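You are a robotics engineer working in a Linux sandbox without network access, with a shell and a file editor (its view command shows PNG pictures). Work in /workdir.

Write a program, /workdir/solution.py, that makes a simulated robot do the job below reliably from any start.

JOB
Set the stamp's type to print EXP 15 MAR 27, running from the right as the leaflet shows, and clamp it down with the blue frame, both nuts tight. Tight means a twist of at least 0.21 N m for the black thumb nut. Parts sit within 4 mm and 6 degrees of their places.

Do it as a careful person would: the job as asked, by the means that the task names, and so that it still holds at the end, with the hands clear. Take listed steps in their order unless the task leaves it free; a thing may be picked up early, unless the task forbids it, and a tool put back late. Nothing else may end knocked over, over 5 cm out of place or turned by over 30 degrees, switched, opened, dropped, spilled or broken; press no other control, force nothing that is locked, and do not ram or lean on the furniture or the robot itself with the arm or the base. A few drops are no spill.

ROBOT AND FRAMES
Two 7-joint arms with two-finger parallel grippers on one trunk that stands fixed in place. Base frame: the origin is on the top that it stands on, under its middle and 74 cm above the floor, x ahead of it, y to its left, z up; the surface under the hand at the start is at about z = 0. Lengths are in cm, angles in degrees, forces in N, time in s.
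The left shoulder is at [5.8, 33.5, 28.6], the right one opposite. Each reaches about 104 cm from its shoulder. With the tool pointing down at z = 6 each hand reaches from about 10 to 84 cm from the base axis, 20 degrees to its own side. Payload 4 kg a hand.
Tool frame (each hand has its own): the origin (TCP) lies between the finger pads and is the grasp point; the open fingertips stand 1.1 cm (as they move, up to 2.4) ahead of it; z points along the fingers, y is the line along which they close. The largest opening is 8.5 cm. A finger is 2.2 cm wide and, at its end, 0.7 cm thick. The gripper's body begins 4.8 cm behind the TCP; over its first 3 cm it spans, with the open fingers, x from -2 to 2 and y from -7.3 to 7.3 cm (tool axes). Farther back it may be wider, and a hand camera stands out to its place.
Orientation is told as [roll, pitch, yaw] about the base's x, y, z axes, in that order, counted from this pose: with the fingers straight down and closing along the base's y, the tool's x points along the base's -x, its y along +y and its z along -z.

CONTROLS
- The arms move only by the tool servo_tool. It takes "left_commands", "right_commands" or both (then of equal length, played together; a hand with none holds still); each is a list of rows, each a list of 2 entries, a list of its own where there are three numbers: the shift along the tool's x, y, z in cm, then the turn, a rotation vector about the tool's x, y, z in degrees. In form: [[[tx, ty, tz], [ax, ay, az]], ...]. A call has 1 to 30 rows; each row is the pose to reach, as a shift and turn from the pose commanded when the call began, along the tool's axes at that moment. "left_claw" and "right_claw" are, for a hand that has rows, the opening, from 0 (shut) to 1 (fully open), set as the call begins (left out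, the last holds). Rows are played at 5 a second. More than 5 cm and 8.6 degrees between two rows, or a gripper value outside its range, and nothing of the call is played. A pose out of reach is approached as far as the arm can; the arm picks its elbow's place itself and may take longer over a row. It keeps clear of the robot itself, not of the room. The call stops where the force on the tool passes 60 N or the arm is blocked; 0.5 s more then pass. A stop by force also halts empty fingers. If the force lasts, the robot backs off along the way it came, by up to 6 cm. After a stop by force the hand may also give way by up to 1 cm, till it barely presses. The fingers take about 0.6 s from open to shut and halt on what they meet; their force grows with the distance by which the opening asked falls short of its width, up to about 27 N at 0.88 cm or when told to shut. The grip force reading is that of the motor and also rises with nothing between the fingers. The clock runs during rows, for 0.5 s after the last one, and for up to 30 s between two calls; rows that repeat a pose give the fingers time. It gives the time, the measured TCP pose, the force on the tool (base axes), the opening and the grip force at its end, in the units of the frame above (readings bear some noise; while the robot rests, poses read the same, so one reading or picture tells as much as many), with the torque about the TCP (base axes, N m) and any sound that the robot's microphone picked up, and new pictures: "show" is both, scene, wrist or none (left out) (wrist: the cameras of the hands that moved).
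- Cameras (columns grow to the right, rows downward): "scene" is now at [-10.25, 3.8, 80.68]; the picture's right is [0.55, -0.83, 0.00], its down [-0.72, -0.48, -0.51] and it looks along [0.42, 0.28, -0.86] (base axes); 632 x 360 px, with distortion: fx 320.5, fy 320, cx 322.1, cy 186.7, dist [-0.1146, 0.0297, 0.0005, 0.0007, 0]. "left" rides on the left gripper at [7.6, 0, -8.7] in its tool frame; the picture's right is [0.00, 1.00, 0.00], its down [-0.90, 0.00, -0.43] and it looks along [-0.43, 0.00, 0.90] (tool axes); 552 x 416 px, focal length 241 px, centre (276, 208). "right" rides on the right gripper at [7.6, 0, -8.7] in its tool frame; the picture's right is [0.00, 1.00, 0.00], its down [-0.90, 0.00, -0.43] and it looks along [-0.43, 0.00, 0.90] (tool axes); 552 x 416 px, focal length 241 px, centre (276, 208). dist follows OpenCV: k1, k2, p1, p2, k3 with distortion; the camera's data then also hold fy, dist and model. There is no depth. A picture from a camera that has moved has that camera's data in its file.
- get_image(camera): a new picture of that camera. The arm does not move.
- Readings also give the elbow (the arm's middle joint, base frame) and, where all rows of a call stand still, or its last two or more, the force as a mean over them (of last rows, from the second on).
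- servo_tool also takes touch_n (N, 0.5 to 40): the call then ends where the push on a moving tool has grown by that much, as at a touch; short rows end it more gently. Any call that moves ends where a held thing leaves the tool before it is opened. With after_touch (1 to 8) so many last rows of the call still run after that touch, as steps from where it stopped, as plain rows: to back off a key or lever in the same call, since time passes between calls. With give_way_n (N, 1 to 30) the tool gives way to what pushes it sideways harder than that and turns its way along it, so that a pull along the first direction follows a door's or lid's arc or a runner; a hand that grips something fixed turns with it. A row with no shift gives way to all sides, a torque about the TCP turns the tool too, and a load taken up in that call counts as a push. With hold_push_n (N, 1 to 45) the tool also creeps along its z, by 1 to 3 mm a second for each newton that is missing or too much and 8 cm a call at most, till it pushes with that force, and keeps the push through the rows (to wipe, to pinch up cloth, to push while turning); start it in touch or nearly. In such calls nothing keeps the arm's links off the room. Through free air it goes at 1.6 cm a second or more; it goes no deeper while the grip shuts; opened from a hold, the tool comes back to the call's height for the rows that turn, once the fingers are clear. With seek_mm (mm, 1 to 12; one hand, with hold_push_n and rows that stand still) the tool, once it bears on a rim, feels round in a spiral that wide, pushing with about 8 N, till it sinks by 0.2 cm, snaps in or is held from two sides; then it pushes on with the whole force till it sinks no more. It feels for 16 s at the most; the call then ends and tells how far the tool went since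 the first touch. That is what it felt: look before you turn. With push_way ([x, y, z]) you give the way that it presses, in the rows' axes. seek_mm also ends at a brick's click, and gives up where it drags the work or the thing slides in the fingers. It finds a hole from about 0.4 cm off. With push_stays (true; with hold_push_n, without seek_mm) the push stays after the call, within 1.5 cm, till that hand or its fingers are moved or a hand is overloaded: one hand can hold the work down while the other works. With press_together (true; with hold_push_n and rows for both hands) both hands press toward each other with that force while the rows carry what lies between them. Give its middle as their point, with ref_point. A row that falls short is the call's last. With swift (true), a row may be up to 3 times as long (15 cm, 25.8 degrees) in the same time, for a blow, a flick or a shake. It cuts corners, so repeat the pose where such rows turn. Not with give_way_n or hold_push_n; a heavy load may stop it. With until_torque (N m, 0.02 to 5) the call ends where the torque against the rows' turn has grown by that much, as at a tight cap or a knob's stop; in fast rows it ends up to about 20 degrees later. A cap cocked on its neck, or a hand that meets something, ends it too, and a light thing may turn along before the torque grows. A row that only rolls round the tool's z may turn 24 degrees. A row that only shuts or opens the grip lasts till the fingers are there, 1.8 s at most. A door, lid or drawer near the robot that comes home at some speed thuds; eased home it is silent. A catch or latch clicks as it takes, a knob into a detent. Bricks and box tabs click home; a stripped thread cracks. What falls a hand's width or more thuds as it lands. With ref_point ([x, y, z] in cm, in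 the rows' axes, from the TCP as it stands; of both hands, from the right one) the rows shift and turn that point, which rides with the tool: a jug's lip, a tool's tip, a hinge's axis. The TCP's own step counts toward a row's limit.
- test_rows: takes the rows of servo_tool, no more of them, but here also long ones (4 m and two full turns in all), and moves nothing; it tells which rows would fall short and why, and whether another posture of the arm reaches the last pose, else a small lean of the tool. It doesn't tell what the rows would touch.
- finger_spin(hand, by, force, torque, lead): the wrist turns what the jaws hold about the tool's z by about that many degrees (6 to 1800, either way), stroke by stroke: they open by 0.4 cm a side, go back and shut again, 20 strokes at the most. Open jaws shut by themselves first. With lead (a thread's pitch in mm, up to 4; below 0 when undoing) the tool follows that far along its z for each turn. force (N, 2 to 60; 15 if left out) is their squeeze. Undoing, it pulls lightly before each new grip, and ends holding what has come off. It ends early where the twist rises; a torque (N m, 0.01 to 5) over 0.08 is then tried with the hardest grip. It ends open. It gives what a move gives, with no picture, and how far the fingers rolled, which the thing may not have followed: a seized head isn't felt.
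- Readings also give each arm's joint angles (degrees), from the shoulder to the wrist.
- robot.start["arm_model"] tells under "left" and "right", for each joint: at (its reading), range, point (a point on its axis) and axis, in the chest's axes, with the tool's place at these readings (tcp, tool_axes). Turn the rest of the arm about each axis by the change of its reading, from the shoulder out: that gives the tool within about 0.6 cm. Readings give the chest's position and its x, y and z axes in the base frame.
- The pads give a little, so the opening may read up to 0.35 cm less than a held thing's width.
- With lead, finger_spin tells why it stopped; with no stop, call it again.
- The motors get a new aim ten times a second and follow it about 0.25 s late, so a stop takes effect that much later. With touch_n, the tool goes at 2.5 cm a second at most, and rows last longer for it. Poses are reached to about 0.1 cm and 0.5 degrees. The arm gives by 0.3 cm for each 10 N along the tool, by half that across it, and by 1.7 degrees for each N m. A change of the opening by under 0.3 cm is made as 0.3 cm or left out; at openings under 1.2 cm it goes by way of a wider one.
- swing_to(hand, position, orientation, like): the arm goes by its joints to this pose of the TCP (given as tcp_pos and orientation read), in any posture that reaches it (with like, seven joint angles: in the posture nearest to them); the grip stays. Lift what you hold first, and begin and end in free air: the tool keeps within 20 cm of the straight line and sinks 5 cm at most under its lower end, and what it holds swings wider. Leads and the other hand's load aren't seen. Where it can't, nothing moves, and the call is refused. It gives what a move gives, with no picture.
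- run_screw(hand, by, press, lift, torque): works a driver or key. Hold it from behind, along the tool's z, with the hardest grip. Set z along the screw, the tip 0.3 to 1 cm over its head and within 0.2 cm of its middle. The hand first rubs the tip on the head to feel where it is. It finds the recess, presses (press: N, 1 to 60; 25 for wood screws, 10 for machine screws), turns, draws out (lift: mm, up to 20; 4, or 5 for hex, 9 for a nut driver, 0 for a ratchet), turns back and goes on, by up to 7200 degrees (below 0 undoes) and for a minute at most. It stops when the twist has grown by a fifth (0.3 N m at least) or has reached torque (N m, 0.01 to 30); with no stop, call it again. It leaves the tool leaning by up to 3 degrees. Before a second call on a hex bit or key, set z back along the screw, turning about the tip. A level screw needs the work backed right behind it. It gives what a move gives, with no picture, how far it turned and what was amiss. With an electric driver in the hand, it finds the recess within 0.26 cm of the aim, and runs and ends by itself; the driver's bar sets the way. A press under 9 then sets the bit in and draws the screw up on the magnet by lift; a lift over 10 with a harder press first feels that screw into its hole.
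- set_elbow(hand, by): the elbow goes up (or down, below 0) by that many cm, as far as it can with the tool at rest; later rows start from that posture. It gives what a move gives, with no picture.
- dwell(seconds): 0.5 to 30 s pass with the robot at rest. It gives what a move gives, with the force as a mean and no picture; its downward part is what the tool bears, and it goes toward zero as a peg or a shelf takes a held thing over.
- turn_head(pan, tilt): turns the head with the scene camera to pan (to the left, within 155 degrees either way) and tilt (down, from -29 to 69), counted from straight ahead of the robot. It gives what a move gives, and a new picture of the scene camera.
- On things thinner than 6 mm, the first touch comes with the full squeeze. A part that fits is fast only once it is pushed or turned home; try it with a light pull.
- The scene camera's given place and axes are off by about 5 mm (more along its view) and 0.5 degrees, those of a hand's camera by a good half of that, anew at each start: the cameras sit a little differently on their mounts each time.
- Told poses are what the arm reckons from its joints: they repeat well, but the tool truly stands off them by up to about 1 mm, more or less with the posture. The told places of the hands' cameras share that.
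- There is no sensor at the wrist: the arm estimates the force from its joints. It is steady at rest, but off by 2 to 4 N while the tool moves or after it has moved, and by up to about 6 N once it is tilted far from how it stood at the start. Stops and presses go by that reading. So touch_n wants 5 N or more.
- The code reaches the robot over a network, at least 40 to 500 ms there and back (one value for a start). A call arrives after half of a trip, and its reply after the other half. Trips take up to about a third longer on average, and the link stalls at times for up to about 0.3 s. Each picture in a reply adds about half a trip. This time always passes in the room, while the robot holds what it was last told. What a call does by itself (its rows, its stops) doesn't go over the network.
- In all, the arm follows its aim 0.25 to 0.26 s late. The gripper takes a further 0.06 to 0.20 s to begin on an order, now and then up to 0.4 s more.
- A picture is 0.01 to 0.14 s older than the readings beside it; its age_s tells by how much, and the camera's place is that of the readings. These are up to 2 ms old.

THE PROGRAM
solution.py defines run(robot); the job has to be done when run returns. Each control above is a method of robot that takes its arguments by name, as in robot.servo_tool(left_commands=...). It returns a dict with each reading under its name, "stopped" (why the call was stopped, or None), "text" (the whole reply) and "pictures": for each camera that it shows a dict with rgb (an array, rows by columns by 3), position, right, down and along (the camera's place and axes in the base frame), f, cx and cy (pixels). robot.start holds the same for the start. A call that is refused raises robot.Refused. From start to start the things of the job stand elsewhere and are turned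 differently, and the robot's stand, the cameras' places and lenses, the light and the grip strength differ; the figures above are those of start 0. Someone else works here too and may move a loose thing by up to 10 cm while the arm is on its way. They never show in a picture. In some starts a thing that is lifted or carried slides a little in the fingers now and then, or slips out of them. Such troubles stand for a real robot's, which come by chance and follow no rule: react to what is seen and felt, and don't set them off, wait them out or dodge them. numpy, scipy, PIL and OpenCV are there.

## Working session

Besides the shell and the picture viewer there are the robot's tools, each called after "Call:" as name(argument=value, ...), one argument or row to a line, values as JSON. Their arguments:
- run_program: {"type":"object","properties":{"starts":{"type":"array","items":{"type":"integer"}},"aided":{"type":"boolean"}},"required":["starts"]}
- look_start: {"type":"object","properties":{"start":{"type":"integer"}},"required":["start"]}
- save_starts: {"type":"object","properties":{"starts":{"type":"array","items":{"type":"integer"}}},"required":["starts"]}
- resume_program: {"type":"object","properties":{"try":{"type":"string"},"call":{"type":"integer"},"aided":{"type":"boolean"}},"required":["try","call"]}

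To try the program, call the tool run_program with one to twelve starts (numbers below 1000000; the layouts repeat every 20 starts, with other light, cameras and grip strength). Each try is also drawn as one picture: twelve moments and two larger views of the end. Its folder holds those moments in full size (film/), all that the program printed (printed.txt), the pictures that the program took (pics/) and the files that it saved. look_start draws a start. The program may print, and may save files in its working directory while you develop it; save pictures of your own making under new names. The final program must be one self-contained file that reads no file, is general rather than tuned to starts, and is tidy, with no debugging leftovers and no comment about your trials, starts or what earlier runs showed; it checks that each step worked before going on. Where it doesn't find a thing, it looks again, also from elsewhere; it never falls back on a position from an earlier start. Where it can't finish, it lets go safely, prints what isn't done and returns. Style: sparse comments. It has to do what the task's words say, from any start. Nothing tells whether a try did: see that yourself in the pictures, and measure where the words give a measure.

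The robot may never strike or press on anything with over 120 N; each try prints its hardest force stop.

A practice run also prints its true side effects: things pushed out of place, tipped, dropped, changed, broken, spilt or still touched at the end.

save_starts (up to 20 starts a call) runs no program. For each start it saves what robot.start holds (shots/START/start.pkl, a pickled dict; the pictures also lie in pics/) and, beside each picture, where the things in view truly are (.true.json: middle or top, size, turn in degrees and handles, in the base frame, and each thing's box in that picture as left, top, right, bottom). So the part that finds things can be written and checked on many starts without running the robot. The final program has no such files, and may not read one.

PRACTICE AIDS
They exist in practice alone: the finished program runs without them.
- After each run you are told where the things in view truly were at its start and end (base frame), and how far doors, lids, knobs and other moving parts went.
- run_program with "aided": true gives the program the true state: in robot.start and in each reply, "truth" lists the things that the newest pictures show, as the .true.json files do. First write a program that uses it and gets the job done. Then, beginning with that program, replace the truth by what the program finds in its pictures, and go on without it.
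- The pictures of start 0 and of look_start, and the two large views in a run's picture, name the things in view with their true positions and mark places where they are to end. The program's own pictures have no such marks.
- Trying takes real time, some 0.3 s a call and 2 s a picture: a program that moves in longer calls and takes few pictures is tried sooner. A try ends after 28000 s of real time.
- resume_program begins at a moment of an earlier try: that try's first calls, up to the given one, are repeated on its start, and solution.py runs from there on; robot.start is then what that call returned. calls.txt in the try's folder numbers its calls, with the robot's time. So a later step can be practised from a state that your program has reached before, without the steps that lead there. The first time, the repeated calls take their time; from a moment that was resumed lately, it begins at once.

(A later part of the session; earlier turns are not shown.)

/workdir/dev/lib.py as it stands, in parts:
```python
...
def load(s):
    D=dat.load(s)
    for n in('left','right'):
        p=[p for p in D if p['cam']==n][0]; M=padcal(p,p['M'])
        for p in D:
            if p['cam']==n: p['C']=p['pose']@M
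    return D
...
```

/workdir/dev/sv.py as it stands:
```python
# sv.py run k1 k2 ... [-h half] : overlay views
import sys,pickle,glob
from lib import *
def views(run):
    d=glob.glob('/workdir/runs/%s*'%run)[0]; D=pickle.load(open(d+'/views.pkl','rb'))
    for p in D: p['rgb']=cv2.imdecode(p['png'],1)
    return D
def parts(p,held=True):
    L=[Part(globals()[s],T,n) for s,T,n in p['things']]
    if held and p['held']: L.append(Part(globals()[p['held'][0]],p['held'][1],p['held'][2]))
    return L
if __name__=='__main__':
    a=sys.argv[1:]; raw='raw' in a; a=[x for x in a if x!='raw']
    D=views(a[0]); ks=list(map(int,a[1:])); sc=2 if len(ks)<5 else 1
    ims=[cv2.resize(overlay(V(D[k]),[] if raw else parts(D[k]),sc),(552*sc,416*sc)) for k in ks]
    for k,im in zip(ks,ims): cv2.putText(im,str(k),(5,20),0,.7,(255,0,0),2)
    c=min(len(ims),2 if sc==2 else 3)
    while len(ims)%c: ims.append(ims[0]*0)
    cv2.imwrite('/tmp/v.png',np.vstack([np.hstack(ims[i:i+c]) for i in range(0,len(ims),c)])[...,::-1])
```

```bash
cd /workdir/runs; echo == 67; tail -50 023_start67/log.txt | cut -c1-200; cat 023_start67/printed.txt
```

```text
== 67
#314 777s servo l [24.95, 15.73, 6.2] [0.1, 0.1, -100.7] F[0.4, 1.1, 0.8] o4.18 J[-5, 47, -71, 138, 68, 48, 163] E[36, 37, 58] uch_n=10   
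#315 849s finge l [25.01, 15.83, 6.07] [-0.6, -0.1, -101.0] F[-1.0, 0.5, 1.9] o4.10 J[-6, 47, -70, 138, 68, 48, 165] E[36, 37, 58] by=1800 orque=0.2   ['fingers rolled: 900.0', 'strokes: 6']
  T one type [25.0, 4.4, 2.8] -90.0 0
  T march type [25.0, 8.0, 2.8] -90.0 0
  T two type [25.0, 10.3, 2.8] -90.0 0
  T nut1 [25.0, 15.8, 3.9] 113.0 0
#316 850s servo l [24.99, 15.78, 6.2] [0.2, 0.1, -101.0] F[-0.6, 0.7, 1.0] o4.10 J[-5, 46, -70, 139, 68, 47, 164] E[36, 37, 58] uch_n=10   
#317 889s finge l [24.97, 15.84, 6.12] [0.2, -0.1, 12.7] F[-0.2, 1.0, 1.0] o4.10 J[8, 32, -45, 139, 53, 28, 69] E[28, 30, 65] by=1800 orque=0.2  the twist at the wrist rose to the torque asked for ['f
  T one type [24.9, 4.4, 2.8] -90.0 0
  T march type [24.9, 8.0, 2.8] -90.0 0
  T nut0 [25.0, -4.2, 3.8] -5.0 0
  T nut1 [25.0, 15.8, 3.8] 170.0 0
#318 900s finge l [24.99, 15.83, 6.1] [0.2, -0.1, 4.6] F[0.2, -0.2, 0.3] o3.92 J[7, 32, -47, 139, 54, 29, 75] E[28, 31, 64] by=60 orque=0.35  the twist at the wrist rose to the torque asked for ['fing
  T five type [24.9, 5.7, 2.8] -90.0 0
  T two type [24.9, 10.3, 2.8] -90.0 0
  T clamp frame [24.9, 5.7, 2.8] -90.0 0
  T nut1 [24.9, 15.8, 3.8] 161.0 0
#319 912s finge l [25.03, 15.82, 6.08] [0.2, -0.2, 0.7] F[-1.8, 0.7, 0.4] o3.92 J[6, 33, -48, 139, 55, 30, 78] E[28, 31, 64] by=60 orque=0.35  the twist at the wrist rose to the torque asked for ['fin
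  T seven type [24.9, 11.6, 2.8] -90.0 0
  T nut1 [24.9, 15.8, 3.8] 158.0 0
#320 914s servo l [25.04, 15.86, 9.27] [0.2, -0.2, 0.7] F[-2.0, 1.4, 0.9] o3.92 J[-1, 29, -57, 137, 46, 36, 87] E[26, 34, 66]    
#322 919s servo l [25.0, 15.77, 9.35] [0.0, 0.0, 127.6] F[0.1, -0.5, 0.7] o4.21 J[24, 19, -21, 137, 16, 26, -6] E[18, 28, 69] _claw=0.49   
#323 921s servo l [24.91, 15.74, 9.36] [0.1, 0.0, 149.7] F[-0.1, -0.6, 1.6] o4.21 J[30, 18, -15, 138, 11, 26, -23] E[18, 27, 69] _claw=0.49   
#325 922s servo l [24.91, 15.75, 9.36] [0.1, -0.1, 149.7] F[0.0, -0.7, 1.7] o4.21 J[30, 18, -15, 138, 11, 26, -23] E[18, 27, 69]  LOOK59  
  * holder [24.87 5.69 0.03] -90.20 0.79
  * nut height [-10.19 -0.09 2.98] 1.03
  * STEP checking the stamp
#327 925s servo l [24.21, 6.75, 15.17] [-0.1, -10.0, 119.9] F[2.5, 1.7, 0.3] o8.53 J[37, 23, -25, 113, 12, 56, -8] E[19, 24, 67] _claw=1.0   
#328 926s servo l [24.22, 6.76, 15.18] [-0.1, -9.9, 120.0] F[2.5, 1.7, 0.5] o8.53 J[37, 23, -25, 113, 12, 56, -8] E[20, 24, 67]  LOOK60  
  * holder [24.82 5.66 -0.20] -90.25 0.45
#329 928s servo l [24.23, 6.75, 20.04] [-0.1, -9.9, 120.0] F[0.0, 1.6, 0.2] o8.53 J[35, 18, -26, 109, 9, 65, -6] E[17, 26, 69]    
#330 931s swing l [37.49, 27.49, 61.55] [0.1, 30.1, 170.2] F[-1.7, -1.0, 0.3] o8.53 J[7, -12, -1, 66, -1, 96, 1] E[-3, 35, 70]    
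#331 turn_head {'pan': 0, 'tilt': 66}
#332 935s swing l [21.91, 6.18, 19.95] [0.0, -10.0, 120.0] F[0.2, 2.7, -0.3] o8.53 J[58, 16, -2, 111, 1, 64, 0] E[12, 24, 69]    
#334 937s servo l [21.8, 6.19, 15.84] [0.1, -10.0, 120.1] F[0.8, -0.2, 2.0] o8.53 J[58, 20, -2, 115, 1, 56, 0] E[14, 21, 68] _claw=1.0   
#335 938s servo l [21.81, 6.19, 15.87] [0.1, -9.9, 120.1] F[0.9, -0.1, 2.0] o8.53 J[58, 19, -2, 115, 1, 56, 0] E[14, 21, 68]  LOOK62  
  * found holder [24.86 6.02 -0.00] -89.95 (0.21 0.22 0.22 0.22 0.22 0.22 0.34 0.35 0.35 0.61 0.61 0.61)
#336 939s servo l [21.81, 6.19, 15.86] [0.1, -9.9, 120.1] F[0.7, -0.2, 2.2] o8.53 J[58, 19, -2, 115, 1, 56, 0] E[14, 21, 68]  LOOK63  
  * frame seat [0.87 0.82 0.76 0.84 0.79 0.73 0.79 0.74 0.68]
  * read EXP EXP 0.81
  * read blank blank 0.74
  * read 1 1 0.92
  * read 5 5 0.77
  * read MAR MAR 0.78
  * read 2 2 0.86
  * read 7 7 0.91
  * STEP tidying the spare type
#337 941s servo l [21.86, 6.12, 20.08] [0.1, -9.9, 120.1] F[0.5, 2.3, 1.0] o8.53 J[57, 15, -2, 111, 1, 64, 0] E[12, 24, 69]    
#338 944s swing l [37.46, 27.51, 61.64] [0.0, 29.9, 169.9] F[-1.0, 1.7, 2.0] o8.53 J[10, -12, 0, 65, 0, 97, 0] E[-3, 35, 70]    
cpu 19 real 1188
faults [('frame', 'fool', -4, 4, -12), ('nut', 'fool', 5, 3, 10), ('tighten', 'fool', -3, -6, 8)]
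Done: the type is set for EXP 15 MAR 27 and clamped, both nuts tight.
```

```bash
cd /workdir/runs; awk '/FAULT/{f=1} f' 023_start62/log.txt | grep -E "^\s+(\*|T)" | head -70 | cut -c1-170; echo; awk '/FAULT/{f=1} f' 023_start63/log.txt | grep -E "^\s+(\*|T)" | head -30 | cut -c1-170
```

```text
  * FAULT ('frame', 'drop', 0.6, (0, 0), (0, 0, 0))
  T clamp frame [24.9, -2.8, 7.1] -54.0 0
  T seven type [25.0, 11.6, 2.8] -90.0 0
  T clamp frame [25.0, -2.7, 4.8] -53.0 13
  * SLIP frame [24.87 -2.84 7.04]
  * mishap
  * holder [25.00 5.84 0.11] -89.87 0.75
  * blob [24.05 -1.41 3.50] 113.33 (None [24.91 -2.59 2.95] 126.70 0.00) 1.03
  * plan frame left lean 0.00 0.00 width 4.00 6.80 cost 4.00
  * confirm frame frame [24.25 -2.02 2.95] [-0.66 0.57 0.00] 0.39 0.86
  * mishap
  * plan frame left lean 0.00 0.00 width 4.00 6.80 cost 8.20
  * confirm frame frame [24.19 -1.91 2.95] [-0.06 0.11 0.00] 0.03 0.84
  T clamp frame [24.9, -2.8, 4.8] -53.0 13
  * gripped 3.96 4.00 [0.03 -0.02 -0.05]
  T clamp frame [24.9, -2.7, 8.5] -53.0 13
  T clamp frame [31.1, 4.7, 8.5] -90.0 13
  * holder [24.92 5.80 -0.10] -90.10 0.81
  * frame in hand [-0.02 0.03 1.50] [-0.16 0.76 -0.36] 0.64
  T clamp frame [25.1, 4.7, 8.6] -90.0 13
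  T clamp frame [25.0, 4.7, 5.9] -90.0 13
  T clamp frame [25.1, 4.7, 5.4] -90.0 13
  T clamp frame [25.1, 4.7, 5.1] -90.0 14
  * lowered frame [-0.05 -0.06 1.43] [1.10 0.00 2.30]
  T clamp frame [25.0, 4.7, 5.8] -90.0 14
  T clamp frame [25.0, 4.8, 5.8] -90.0 14
  T clamp frame [24.9, 4.7, 5.2] -90.0 14
  T clamp frame [24.9, 4.7, 5.1] -90.0 14
  * lowered frame [-0.01 0.03 1.50] [0.90 1.20 2.00]
  T clamp frame [24.9, 4.7, 5.8] -90.0 14
  T clamp frame [25.0, 4.8, 5.8] -90.0 14
  T clamp frame [25.1, 4.8, 5.2] -90.0 14
  T clamp frame [25.1, 4.8, 5.1] -90.0 14
  * lowered frame [0.00 -0.01 1.45] [2.10 1.00 2.10]
  T clamp frame [25.0, 4.8, 5.8] -90.0 14
  T clamp frame [24.9, 4.6, 5.7] -90.0 14
  T clamp frame [25.0, 4.7, 5.2] -90.0 15
  T clamp frame [25.0, 4.6, 5.1] -90.0 15
  * lowered frame [0.02 -0.05 1.45] [1.60 0.00 0.10]
  T clamp frame [24.9, 4.6, 5.8] -90.0 15
  T clamp frame [24.8, 4.7, 5.8] -90.0 14
  T clamp frame [24.8, 4.7, 5.2] -90.0 14
  * lowered frame [-0.07 0.06 1.47] [0.60 -0.90 -0.80]
  T clamp frame [24.8, 4.7, 5.8] -90.0 14
  T clamp frame [24.9, 4.8, 5.8] -90.0 14
  T clamp frame [24.9, 4.9, 5.3] -90.0 14
  T clamp frame [25.0, 4.8, 5.1] -90.0 14
  * lowered frame [0.00 -0.02 1.44] [1.50 0.20 0.20]
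  T clamp frame [24.9, 4.9, 5.8] -90.0 14
  T clamp frame [25.1, 4.8, 5.8] -90.0 15
  T clamp frame [25.1, 4.8, 5.3] -90.0 15
  T clamp frame [25.2, 4.8, 5.1] -90.0 15
  * lowered frame [0.01 -0.03 1.44] [0.30 0.10 0.70]
  T clamp frame [25.1, 4.8, 5.8] -90.0 15
  T clamp frame [24.9, 4.6, 5.7] -90.0 15
  T clamp frame [24.8, 4.5, 5.2] -90.0 15
  T clamp frame [25.0, 4.5, 5.1] -90.0 15
  * lowered frame [-0.04 -0.01 1.43] [1.00 0.20 0.60]
  T clamp frame [24.8, 4.6, 5.8] -90.0 15
  T clamp frame [24.7, 4.8, 5.8] -90.0 15
  T clamp frame [24.9, 4.8, 5.8] -90.0 15
  T clamp frame [24.9, 4.7, 5.2] -90.0 15
  T clamp frame [24.9, 4.7, 5.1] -90.0 15
  * lowered frame [-0.05 -0.06 1.45] [0.60 -1.50 -1.00]
  T clamp frame [24.8, 4.8, 5.8] -90.0 15
  T clamp frame [25.0, 4.7, 5.8] -90.0 16
  T clamp frame [25.2, 4.6, 5.8] -90.0 16
  T clamp frame [25.2, 4.6, 5.3] -90.0 16
  T clamp frame [25.2, 4.6, 5.1] -90.0 16
  * lowered frame [-0.05 -0.05 1.42] [0.20 -0.90 1.60]

  * FAULT ('frame', 'drop', 0.93, (0, 0), (0, 0, 0))
  T clamp frame [24.7, 4.1, 7.1] -84.0 1
  T clamp frame [21.3, 4.0, 1.5] -90.0 42
  * SLIP frame [24.76 4.18 7.13]
  * mishap
  * holder [25.09 5.90 -0.13] -89.74 0.78
  * blob [21.46 4.29 1.80] 47.83 (None [22.57 -5.22 0.25] 97.30 0.00) 0.46
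  * tray blue [22.20 -17.59 0.90] 7.22 0.52 0.97
  * tray blue [22.07 -17.65 0.90] 7.52 0.61 0.97
  * tray blue [22.30 -17.58 0.90] 7.44 0.57 1.00
  * blob [21.37 4.53 1.80] 56.25 (None [21.38 4.07 0.25] 92.31 0.00) 0.73
  * inspect 3 (None [21.20 3.99 1.39] 90.21 43.45) 0.94
  * blob [21.38 4.40 1.80] 57.11 (None [21.40 4.08 0.25] 92.51 0.00) 0.72
  * inspect 3 (None [21.25 4.02 1.48] 90.28 136.40) 0.96
  * blob [21.33 4.42 1.80] 56.96 (None [21.70 4.06 1.45] 92.22 0.00) 0.72
  * inspect 3 (None [21.23 4.00 1.45] 90.45 136.47) 0.95
  * blob [21.36 4.43 1.80] 57.15 (None [21.37 4.11 0.25] 92.37 0.00) 0.71
  * inspect 3 (None [21.20 4.00 1.37] 90.21 136.69) 0.95
  * blob [21.36 4.43 1.80] 57.38 (None [21.38 4.08 0.25] 92.49 0.00) 0.71
  * inspect 3 (None [21.24 4.02 1.43] 90.32 136.65) 0.94
  * blob [21.37 4.43 1.80] 57.28 (None [21.39 4.07 0.25] 92.23 0.00) 0.72
  * inspect 3 (None [21.23 4.01 1.43] 90.21 136.48) 0.96
  * blob [21.36 4.45 1.80] 56.97 (None [22.01 4.07 1.45] 90.18 0.00) 0.75
  * inspect 3 (None [21.23 4.00 1.44] -89.75 43.41) 0.95
  * blob [21.48 4.46 1.80] 57.37 (None [21.70 4.08 1.45] 92.37 0.00) 0.70
  * inspect 3 (None [21.26 4.02 1.47] 90.33 136.40) 0.95
  * blob [21.36 4.43 1.80] 57.22 (None [21.38 4.09 0.25] 92.40 0.00) 0.71
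  * inspect 3 (None [21.22 3.99 1.41] -89.67 43.36) 0.94
  * blob [21.34 4.42 1.80] 56.94 (None [21.35 4.08 0.25] 92.33 0.00) 0.71
  * inspect 3 (None [21.24 4.02 1.44] 90.31 136.60) 0.95
```

```bash
cd /workdir/runs; awk '/FAULT/{f=1} f' 023_start68/log.txt | grep -E "^\s+(\*|T)|LOOK" | head -70 | sed -e 's/F\[.*\] *LOOK/LOOK/' | cut -c1-170; ls 023_start68 023_start68/film
```

```text
  * FAULT ('5', 'drop', 1.0, (2.5, 0), (0, 0, 0))
  T five type [24.9, -6.5, 7.4] -89.0 0
  T five type [24.9, -7.9, 4.8] -76.0 90
  * SLIP 5 [24.84 -6.55 7.29]
  * mishap
#92 154s servo r [24.29, -5.35, 14.96] [0.1, -9.7, -120.2] LOOK15  
  * holder [24.98 -4.33 -0.06] -89.85 0.90
#95 156s servo r [24.34, -7.27, 15.58] [0.1, -9.7, -120.2] LOOK16  
#98 160s servo r [26.01, 20.84, 15.61] [0.1, -9.7, -120.3] LOOK17  
  * tray brass [26.48 21.43 0.60] -90.14 0.51 0.91
  * confirm APR APR [32.74 27.64 1.90] [-0.01 0.02 0.00] 0.67 1.16
  * confirm 7 7 [26.98 28.42 1.90] [0.01 0.01 0.00] 0.37 1.34
  * confirm 4 4 [26.98 23.63 1.90] [0.01 0.02 0.00] 0.43 1.41
  * confirm MAR MAR [32.77 14.87 1.90] [0.01 0.03 0.00] 0.28 1.06
  * confirm 2 2 [27.03 14.06 1.90] [0.03 0.03 0.00] 3.01 1.12
  * confirm 8 8 [21.24 15.76 1.90] [0.03 0.04 0.00] 2.15 1.14
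#101 163s servo r [21.08, 20.89, 15.63] [0.1, -9.7, -120.3] LOOK18  
  * tray brass [26.66 21.43 0.60] -89.91 0.58 0.78
  * confirm 4 4 [26.95 23.64 1.90] [-0.03 0.01 0.00] 0.25 1.37
  * confirm MAR MAR [32.77 14.88 1.90] [-0.00 0.01 0.00] 0.10 1.10
  * confirm 2 2 [26.98 14.07 1.90] [-0.05 0.02 0.00] 1.87 1.08
  * confirm 8 8 [21.20 15.75 1.90] [-0.03 -0.01 0.00] 4.16 1.19
#104 167s servo r [31.01, 20.87, 15.69] [0.1, -9.7, -120.3] LOOK19  
  * tray brass [26.94 21.62 0.60] 0.19 0.61 1.00
  * confirm APR APR [32.78 27.65 1.90] [0.04 0.01 0.00] 1.02 1.17
  * confirm 7 7 [27.00 28.43 1.90] [0.01 0.01 0.00] 0.20 1.36
  * confirm 4 4 [27.01 23.64 1.90] [0.05 -0.01 0.00] 0.41 1.42
  * confirm MAR MAR [32.80 14.87 1.90] [0.03 -0.01 0.00] 1.56 1.04
  * confirm 2 2 [27.00 14.05 1.90] [0.02 -0.03 0.00] 1.81 1.27
  * confirm 8 8 [21.20 15.73 1.90] [-0.00 -0.03 0.00] 4.95 1.10
#111 180s servo r [27.18, -35.99, 15.74] [0.0, -10.1, -179.7] LOOK21  
  * tray blue [28.28 -28.85 0.90] 5.23 0.86 0.78
#114 183s servo r [27.2, -20.46, 15.66] [0.0, -10.1, -149.9] LOOK22  
  * tray blue [28.33 -28.79 0.90] 4.88 0.53 0.94
  * blob [22.16 -6.50 1.80] 3.93 (None [22.21 -5.97 1.05] -162.07 102.09) 0.83
#117 187s servo r [20.92, -8.49, 11.69] [0.1, -10.0, -119.9] LOOK23  
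#120 190s servo r [28.09, -8.06, 10.97] [0.1, -10.0, -119.9] LOOK24  
#123 193s servo r [17.73, -2.11, 10.99] [0.1, -10.0, -119.9] LOOK25  
  * inspect 3 (blank [23.30 -8.34 2.45] -179.42 0.00) 1.03
#126 196s servo r [27.49, -4.79, 15.67] [0.1, -10.0, -119.9] LOOK26  
  * confirm blank blank [23.63 -7.84 2.45] [0.32 0.51 0.00] 13.47 0.66
  * blob [23.22 -8.87 3.30] 1.79 (None [23.78 -9.11 2.38] 129.50 90.00) 0.87
#129 200s servo r [21.99, -10.87, 13.18] [0.1, -10.0, -119.9] LOOK27  
#132 202s servo r [29.11, -10.48, 12.47] [0.1, -10.0, -119.9] LOOK28  
#135 205s servo r [18.74, -4.51, 12.43] [0.1, -10.0, -119.9] LOOK29  
  * inspect 3 (None [24.89 -7.39 5.61] 7.31 149.65) 0.89
  * plan None right lean 15.50 45.00 width 2.20 5.00 cost 12.33
#139 213s servo r [24.07, -7.84, 11.4] [-4.4, 15.0, -176.1] LOOK30  
  * confirm None None [24.85 -7.76 5.61] [-0.04 -0.37 0.00] 4.55 0.82
  * gripped 0.00 2.20 [0.04 -0.04 -0.02]
  * mishap
#149 227s servo r [24.36, -5.42, 15.04] [-0.1, -10.0, -119.9] LOOK31  
  * holder [24.93 -4.30 -0.07] -89.93 0.87
#152 230s servo r [24.44, -8.1, 15.64] [-0.1, -10.0, -119.9] LOOK32  
#155 234s servo r [26.41, 20.84, 15.61] [0.0, -10.0, -119.9] LOOK33  
  * tray brass [26.96 21.41 0.60] 89.89 0.58 0.91
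  * confirm APR APR [32.73 27.65 1.90] [-0.05 -0.00 0.00] 0.31 1.17
  * confirm 7 7 [26.97 28.43 1.90] [-0.03 -0.01 0.00] 0.87 1.37
  * confirm 4 4 [26.97 23.64 1.90] [-0.04 0.00 0.00] 0.94 1.40
  * confirm MAR MAR [32.77 14.88 1.90] [-0.02 0.01 0.00] 1.52 1.10
  * confirm 2 2 [26.99 14.06 1.90] [-0.01 0.02 0.00] 1.34 1.21
  * confirm 8 8 [21.24 15.76 1.90] [0.04 0.03 0.00] 0.73 1.23
#158 237s servo r [31.39, 20.94, 15.65] [0.0, -10.0, -119.9] LOOK34  
  * tray brass [26.94 21.63 0.60] -179.71 0.55 1.00
  * confirm APR APR [32.75 27.66 1.90] [0.02 0.01 0.00] 0.03 1.18
  * confirm 7 7 [26.98 28.44 1.90] [0.01 0.01 0.00] 1.02 1.41
  * confirm 4 4 [26.98 23.64 1.90] [0.01 0.00 0.00] 1.11 1.39
  * confirm MAR MAR [32.80 14.88 1.90] [0.03 -0.00 0.00] 1.07 1.04
  * confirm 2 2 [26.99 14.06 1.90] [0.00 -0.00 0.00] 1.38 1.30
  * confirm 8 8 [21.19 15.74 1.90] [-0.05 -0.01 0.00] 4.37 1.13
023_start68:
calls.txt
film
film.png
log.txt
pics
printed.txt
solution.py
views.pkl

023_start68/film:
00_0s.png
01_42s.png
02_64s.png
03_97s.png
04_124s.png
05_174s.png
06_216s.png
07_291s.png
08_355s.png
09_465s.png
10_548s.png
11_631s.png
```

```bash
cd /workdir/dev; python sv.py 023_start68 16 27 28 29 raw; python - <<'E'
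import cv2
im=cv2.imread('/tmp/v.png'); cv2.imwrite('/tmp/v.png',cv2.resize(im,None,fx=.55,fy=.55,interpolation=cv2.INTER_AREA))
E
```

```text
(no output)
```

View /tmp/v.png

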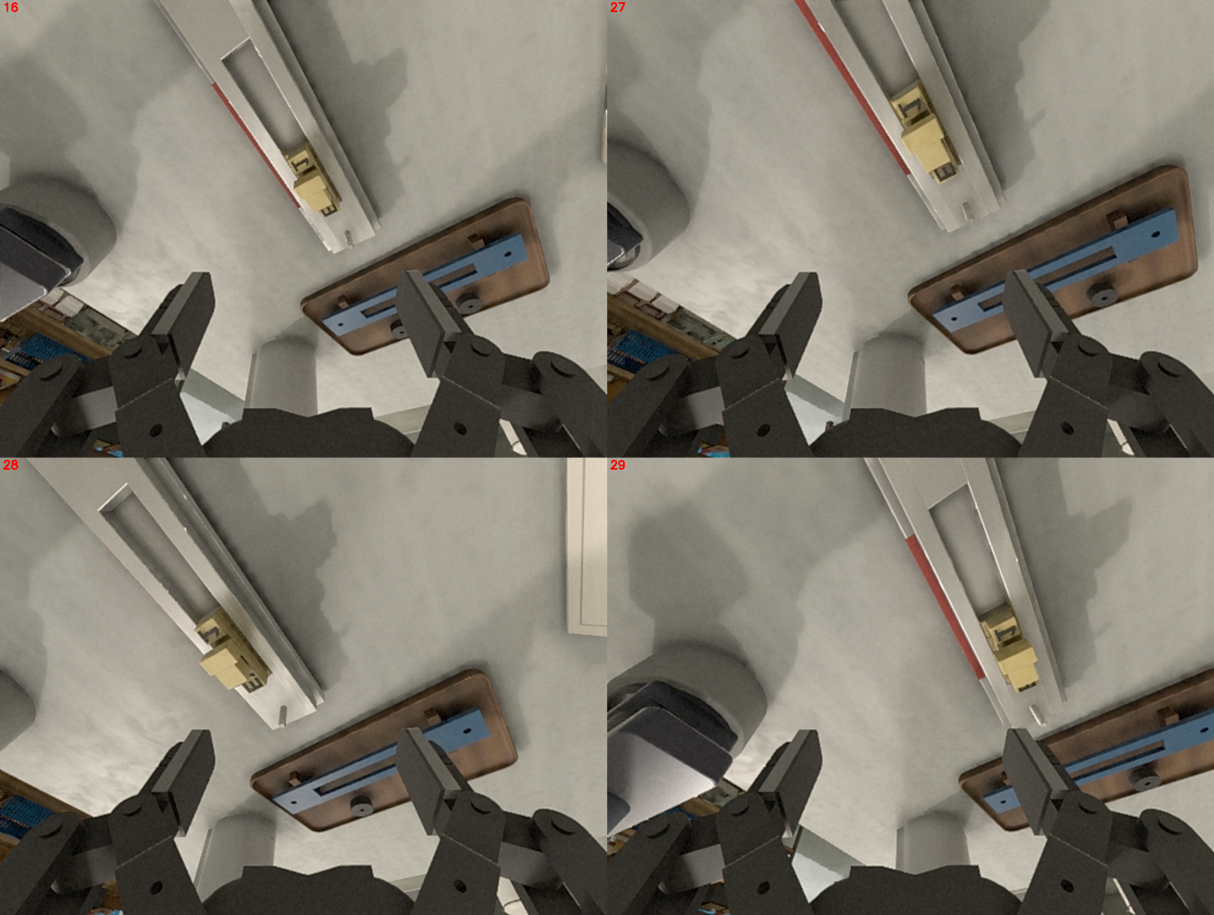

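```bash
cd /workdir/runs; for d in 0*; do [ -f $d/log.txt ] && grep -B6 -A1 "SLIP" $d/log.txt | grep -v FAULT | grep -E "SLIP|  T " | tail -3 | tr '\n' '|' | sed -e "s/^/$d /" | cut -c1-220 && echo; done | grep SLIP
```

```text
016_start1   T seven type [29.4, 30.3, 2.0] -93.0 0|  T seven type [30.1, 30.0, 2.0] -77.0 0|  * SLIP 7 [29.42 30.21 7.30]|
018_start15   T march type [22.1, 7.2, 1.7] -163.0 90|  T march type [22.2, 7.1, 1.7] 4.0 90|  * SLIP None [22.03 7.15 7.67]|
019_start15   * SLIP blank [20.03 -0.51 7.12]|  T blank type [20.6, 8.7, 0.7] 59.0 90|  * SLIP blank [19.93 7.27 6.65]|
019_start3   T expiry type [32.9, 31.3, 7.4] -90.0 0|  T expiry type [39.2, 16.0, 1.0] -92.0 102|  * SLIP EXP [28.18 13.50 7.26]|
019_start4   * SLIP 1 [30.07 20.80 6.73]|  T two type [30.9, 16.4, 2.0] -92.0 0|  * SLIP 2 [30.52 16.08 7.38]|
019_start5   T seven type [27.1, 28.5, 2.0] -91.0 0|  T seven type [26.6, 28.1, 2.0] -93.0 0|  * SLIP 7 [27.09 28.50 6.70]|
020_start10   T seven type [26.9, 28.5, 2.0] -91.0 0|  T seven type [27.5, 29.0, 2.0] -87.0 0|  * SLIP 7 [27.01 28.54 6.72]|
020_start11   T five type [21.2, 26.8, 7.4] -91.0 0|  T five type [25.3, 1.5, 3.0] -90.0 60|  * SLIP 5 [24.65 -2.07 7.37]|
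020_start15   T two type [21.5, 23.8, 2.0] -96.0 0|  T two type [20.7, 24.3, 2.0] -92.0 0|  * SLIP 2 [21.39 23.84 7.37]|
020_start9   T march type [36.1, 17.4, 2.0] -79.0 1|  T march type [35.9, 17.0, 2.0] -85.0 0|  * SLIP MAR [36.08 17.67 7.31]|
022_start41   T march type [35.1, 16.6, 7.3] -90.0 0|  T march type [29.4, 8.6, 1.4] -100.0 0|  * SLIP MAR [28.15 4.04 7.30]|
022_start45   * SLIP MAR [30.24 3.41 7.27]|  T seven type [26.8, 29.0, 2.0] -95.0 0|  * SLIP 7 [27.00 28.57 7.33]|
023_start61   T nut0 [24.0, -23.9, 6.8] -166.0 0|  T nut0 [24.0, -23.9, 1.3] -168.0 0|  * SLIP nut [23.96 -23.94 6.73]|
023_start62   T seven type [25.0, 11.6, 2.8] -90.0 0|  T clamp frame [25.0, -2.7, 4.8] -53.0 13|  * SLIP frame [24.87 -2.84 7.04]|
023_start63   T clamp frame [24.7, 4.1, 7.1] -84.0 1|  T clamp frame [21.3, 4.0, 1.5] -90.0 42|  * SLIP frame [24.76 4.18 7.13]|
023_start66   T one type [25.1, 4.8, 7.3] -90.0 0|  T one type [25.0, 4.8, 2.8] -90.0 0|  * SLIP 1 [25.10 4.79 7.16]|
023_start68   T five type [24.9, -6.5, 7.4] -89.0 0|  T five type [24.9, -7.9, 4.8] -76.0 90|  * SLIP 5 [24.84 -6.55 7.29]|
023_start69   T clamp frame [26.8, -12.8, 3.7] -63.0 15|  T clamp frame [26.8, -12.5, 3.7] -69.0 19|  * SLIP frame [26.25 -11.62 6.58]|
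023_start70   T nut0 [24.4, -19.0, 0.7] 157.0 0|  T nut0 [25.0, -14.2, 4.4] 162.0 0|  * SLIP nut [24.96 -14.18 6.81]|
```

```bash
cd /workdir; ls shots | head -30 | tr '\n' ' '; python - <<'E'
import json,glob
for s in range(20):
    T={}
    for f in glob.glob(f'/workdir/shots/{s}/pics/*.true.json')+glob.glob(f'/workdir/shots/{s}/*.true.json'):
        d=json.load(open(f))
        for t in (d if isinstance(d,list) else d.get('things',[])): T[t['name']]=t
    print(s,[(k[:8],[round(v) for v in T[k].get('centre',T[k].get('top'))[:2]],T[k].get('yaw')) for k in T if any(w in k for w in('blank','holder','expiry','frame'))])
E
```

```text
0 1 10 11 12 13 14 15 16 17 18 19 2 3 4 5 6 7 8 9 0 [('type hol', [25, 16], -90.0), ('expiry t', [33, 41], -90.0), ('blank ty', [21, 41], -90.0), ('clamp fr', [24, -6], -13.0)]
1 [('type hol', [25, -4], -90.0), ('expiry t', [35, 23], -90.0), ('blank ty', [24, 23], -90.0), ('clamp fr', [27, -27], 1.0)]
2 [('type hol', [25, 6], -90.0), ('expiry t', [34, 32], -91.0), ('blank ty', [22, 32], -91.0), ('clamp fr', [25, -16], 0.0)]
3 [('type hol', [25, 6], -90.0), ('expiry t', [33, 31], -90.0), ('blank ty', [21, 31], -90.0), ('clamp fr', [22, -15], 7.0)]
4 [('type hol', [22, -11], -178.0), ('expiry t', [36, 24], -86.0), ('blank ty', [24, 23], -86.0), ('clamp fr', [27, -25], -5.0)]
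5 [('type hol', [24, -14], 170.0), ('expiry t', [33, 21], -90.0), ('blank ty', [21, 21], -90.0), ('clamp fr', [27, -26], 0.0)]
6 [('type hol', [25, 6], -90.0), ('expiry t', [37, 32], -93.0), ('blank ty', [25, 32], -93.0), ('clamp fr', [24, -16], 4.0)]
7 [('type hol', [25, 6], -90.0), ('expiry t', [35, 33], -88.0), ('blank ty', [24, 32], -88.0), ('clamp fr', [22, -16], -2.0)]
8 [('type hol', [25, -4], -90.0), ('expiry t', [33, 21], -90.0), ('blank ty', [21, 21], -90.0), ('clamp fr', [28, -26], 5.0)]
9 [('type hol', [25, -4], -90.0), ('expiry t', [35, 24], -81.0), ('blank ty', [24, 22], -81.0), ('clamp fr', [28, -26], -1.0)]
10 [('type hol', [25, -4], -90.0), ('expiry t', [33, 21], -90.0), ('blank ty', [21, 21], -90.0), ('clamp fr', [27, -26], 4.0)]
11 [('type hol', [25, -4], -90.0), ('expiry t', [33, 21], -90.0), ('blank ty', [21, 21], -90.0), ('clamp fr', [30, -26], 0.0)]
12 [('type hol', [25, 6], -90.0), ('expiry t', [33, 31], -90.0), ('blank ty', [21, 31], -90.0), ('clamp fr', [25, -17], 12.0)]
13 [('type hol', [25, 16], -90.0), ('expiry t', [34, 44], -84.0), ('blank ty', [23, 43], -84.0), ('clamp fr', [22, -6], 12.0)]
14 [('type hol', [25, -4], -90.0), ('expiry t', [35, 21], -92.0), ('blank ty', [23, 22], -92.0), ('clamp fr', [26, -26], -2.0)]
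15 [('type hol', [22, -3], -172.0), ('expiry t', [28, 31], -90.0), ('blank ty', [16, 31], -90.0), ('clamp fr', [23, -16], 2.0)]
16 [('type hol', [25, -14], -90.0), ('expiry t', [33, 11], -90.0), ('blank ty', [21, 11], -90.0), ('clamp fr', [27, -36], -5.0)]
17 [('type hol', [25, 6], -90.0), ('expiry t', [35, 34], -85.0), ('blank ty', [23, 32], -85.0), ('clamp fr', [25, -16], -9.0)]
18 [('type hol', [23, -11], -4.0), ('expiry t', [33, 21], -90.0), ('blank ty', [21, 21], -90.0), ('clamp fr', [26, -26], 7.0)]
19 [('type hol', [25, -4], -90.0), ('expiry t', [35, 24], -86.0), ('blank ty', [24, 23], -86.0), ('clamp fr', [26, -26], 6.0)]
```

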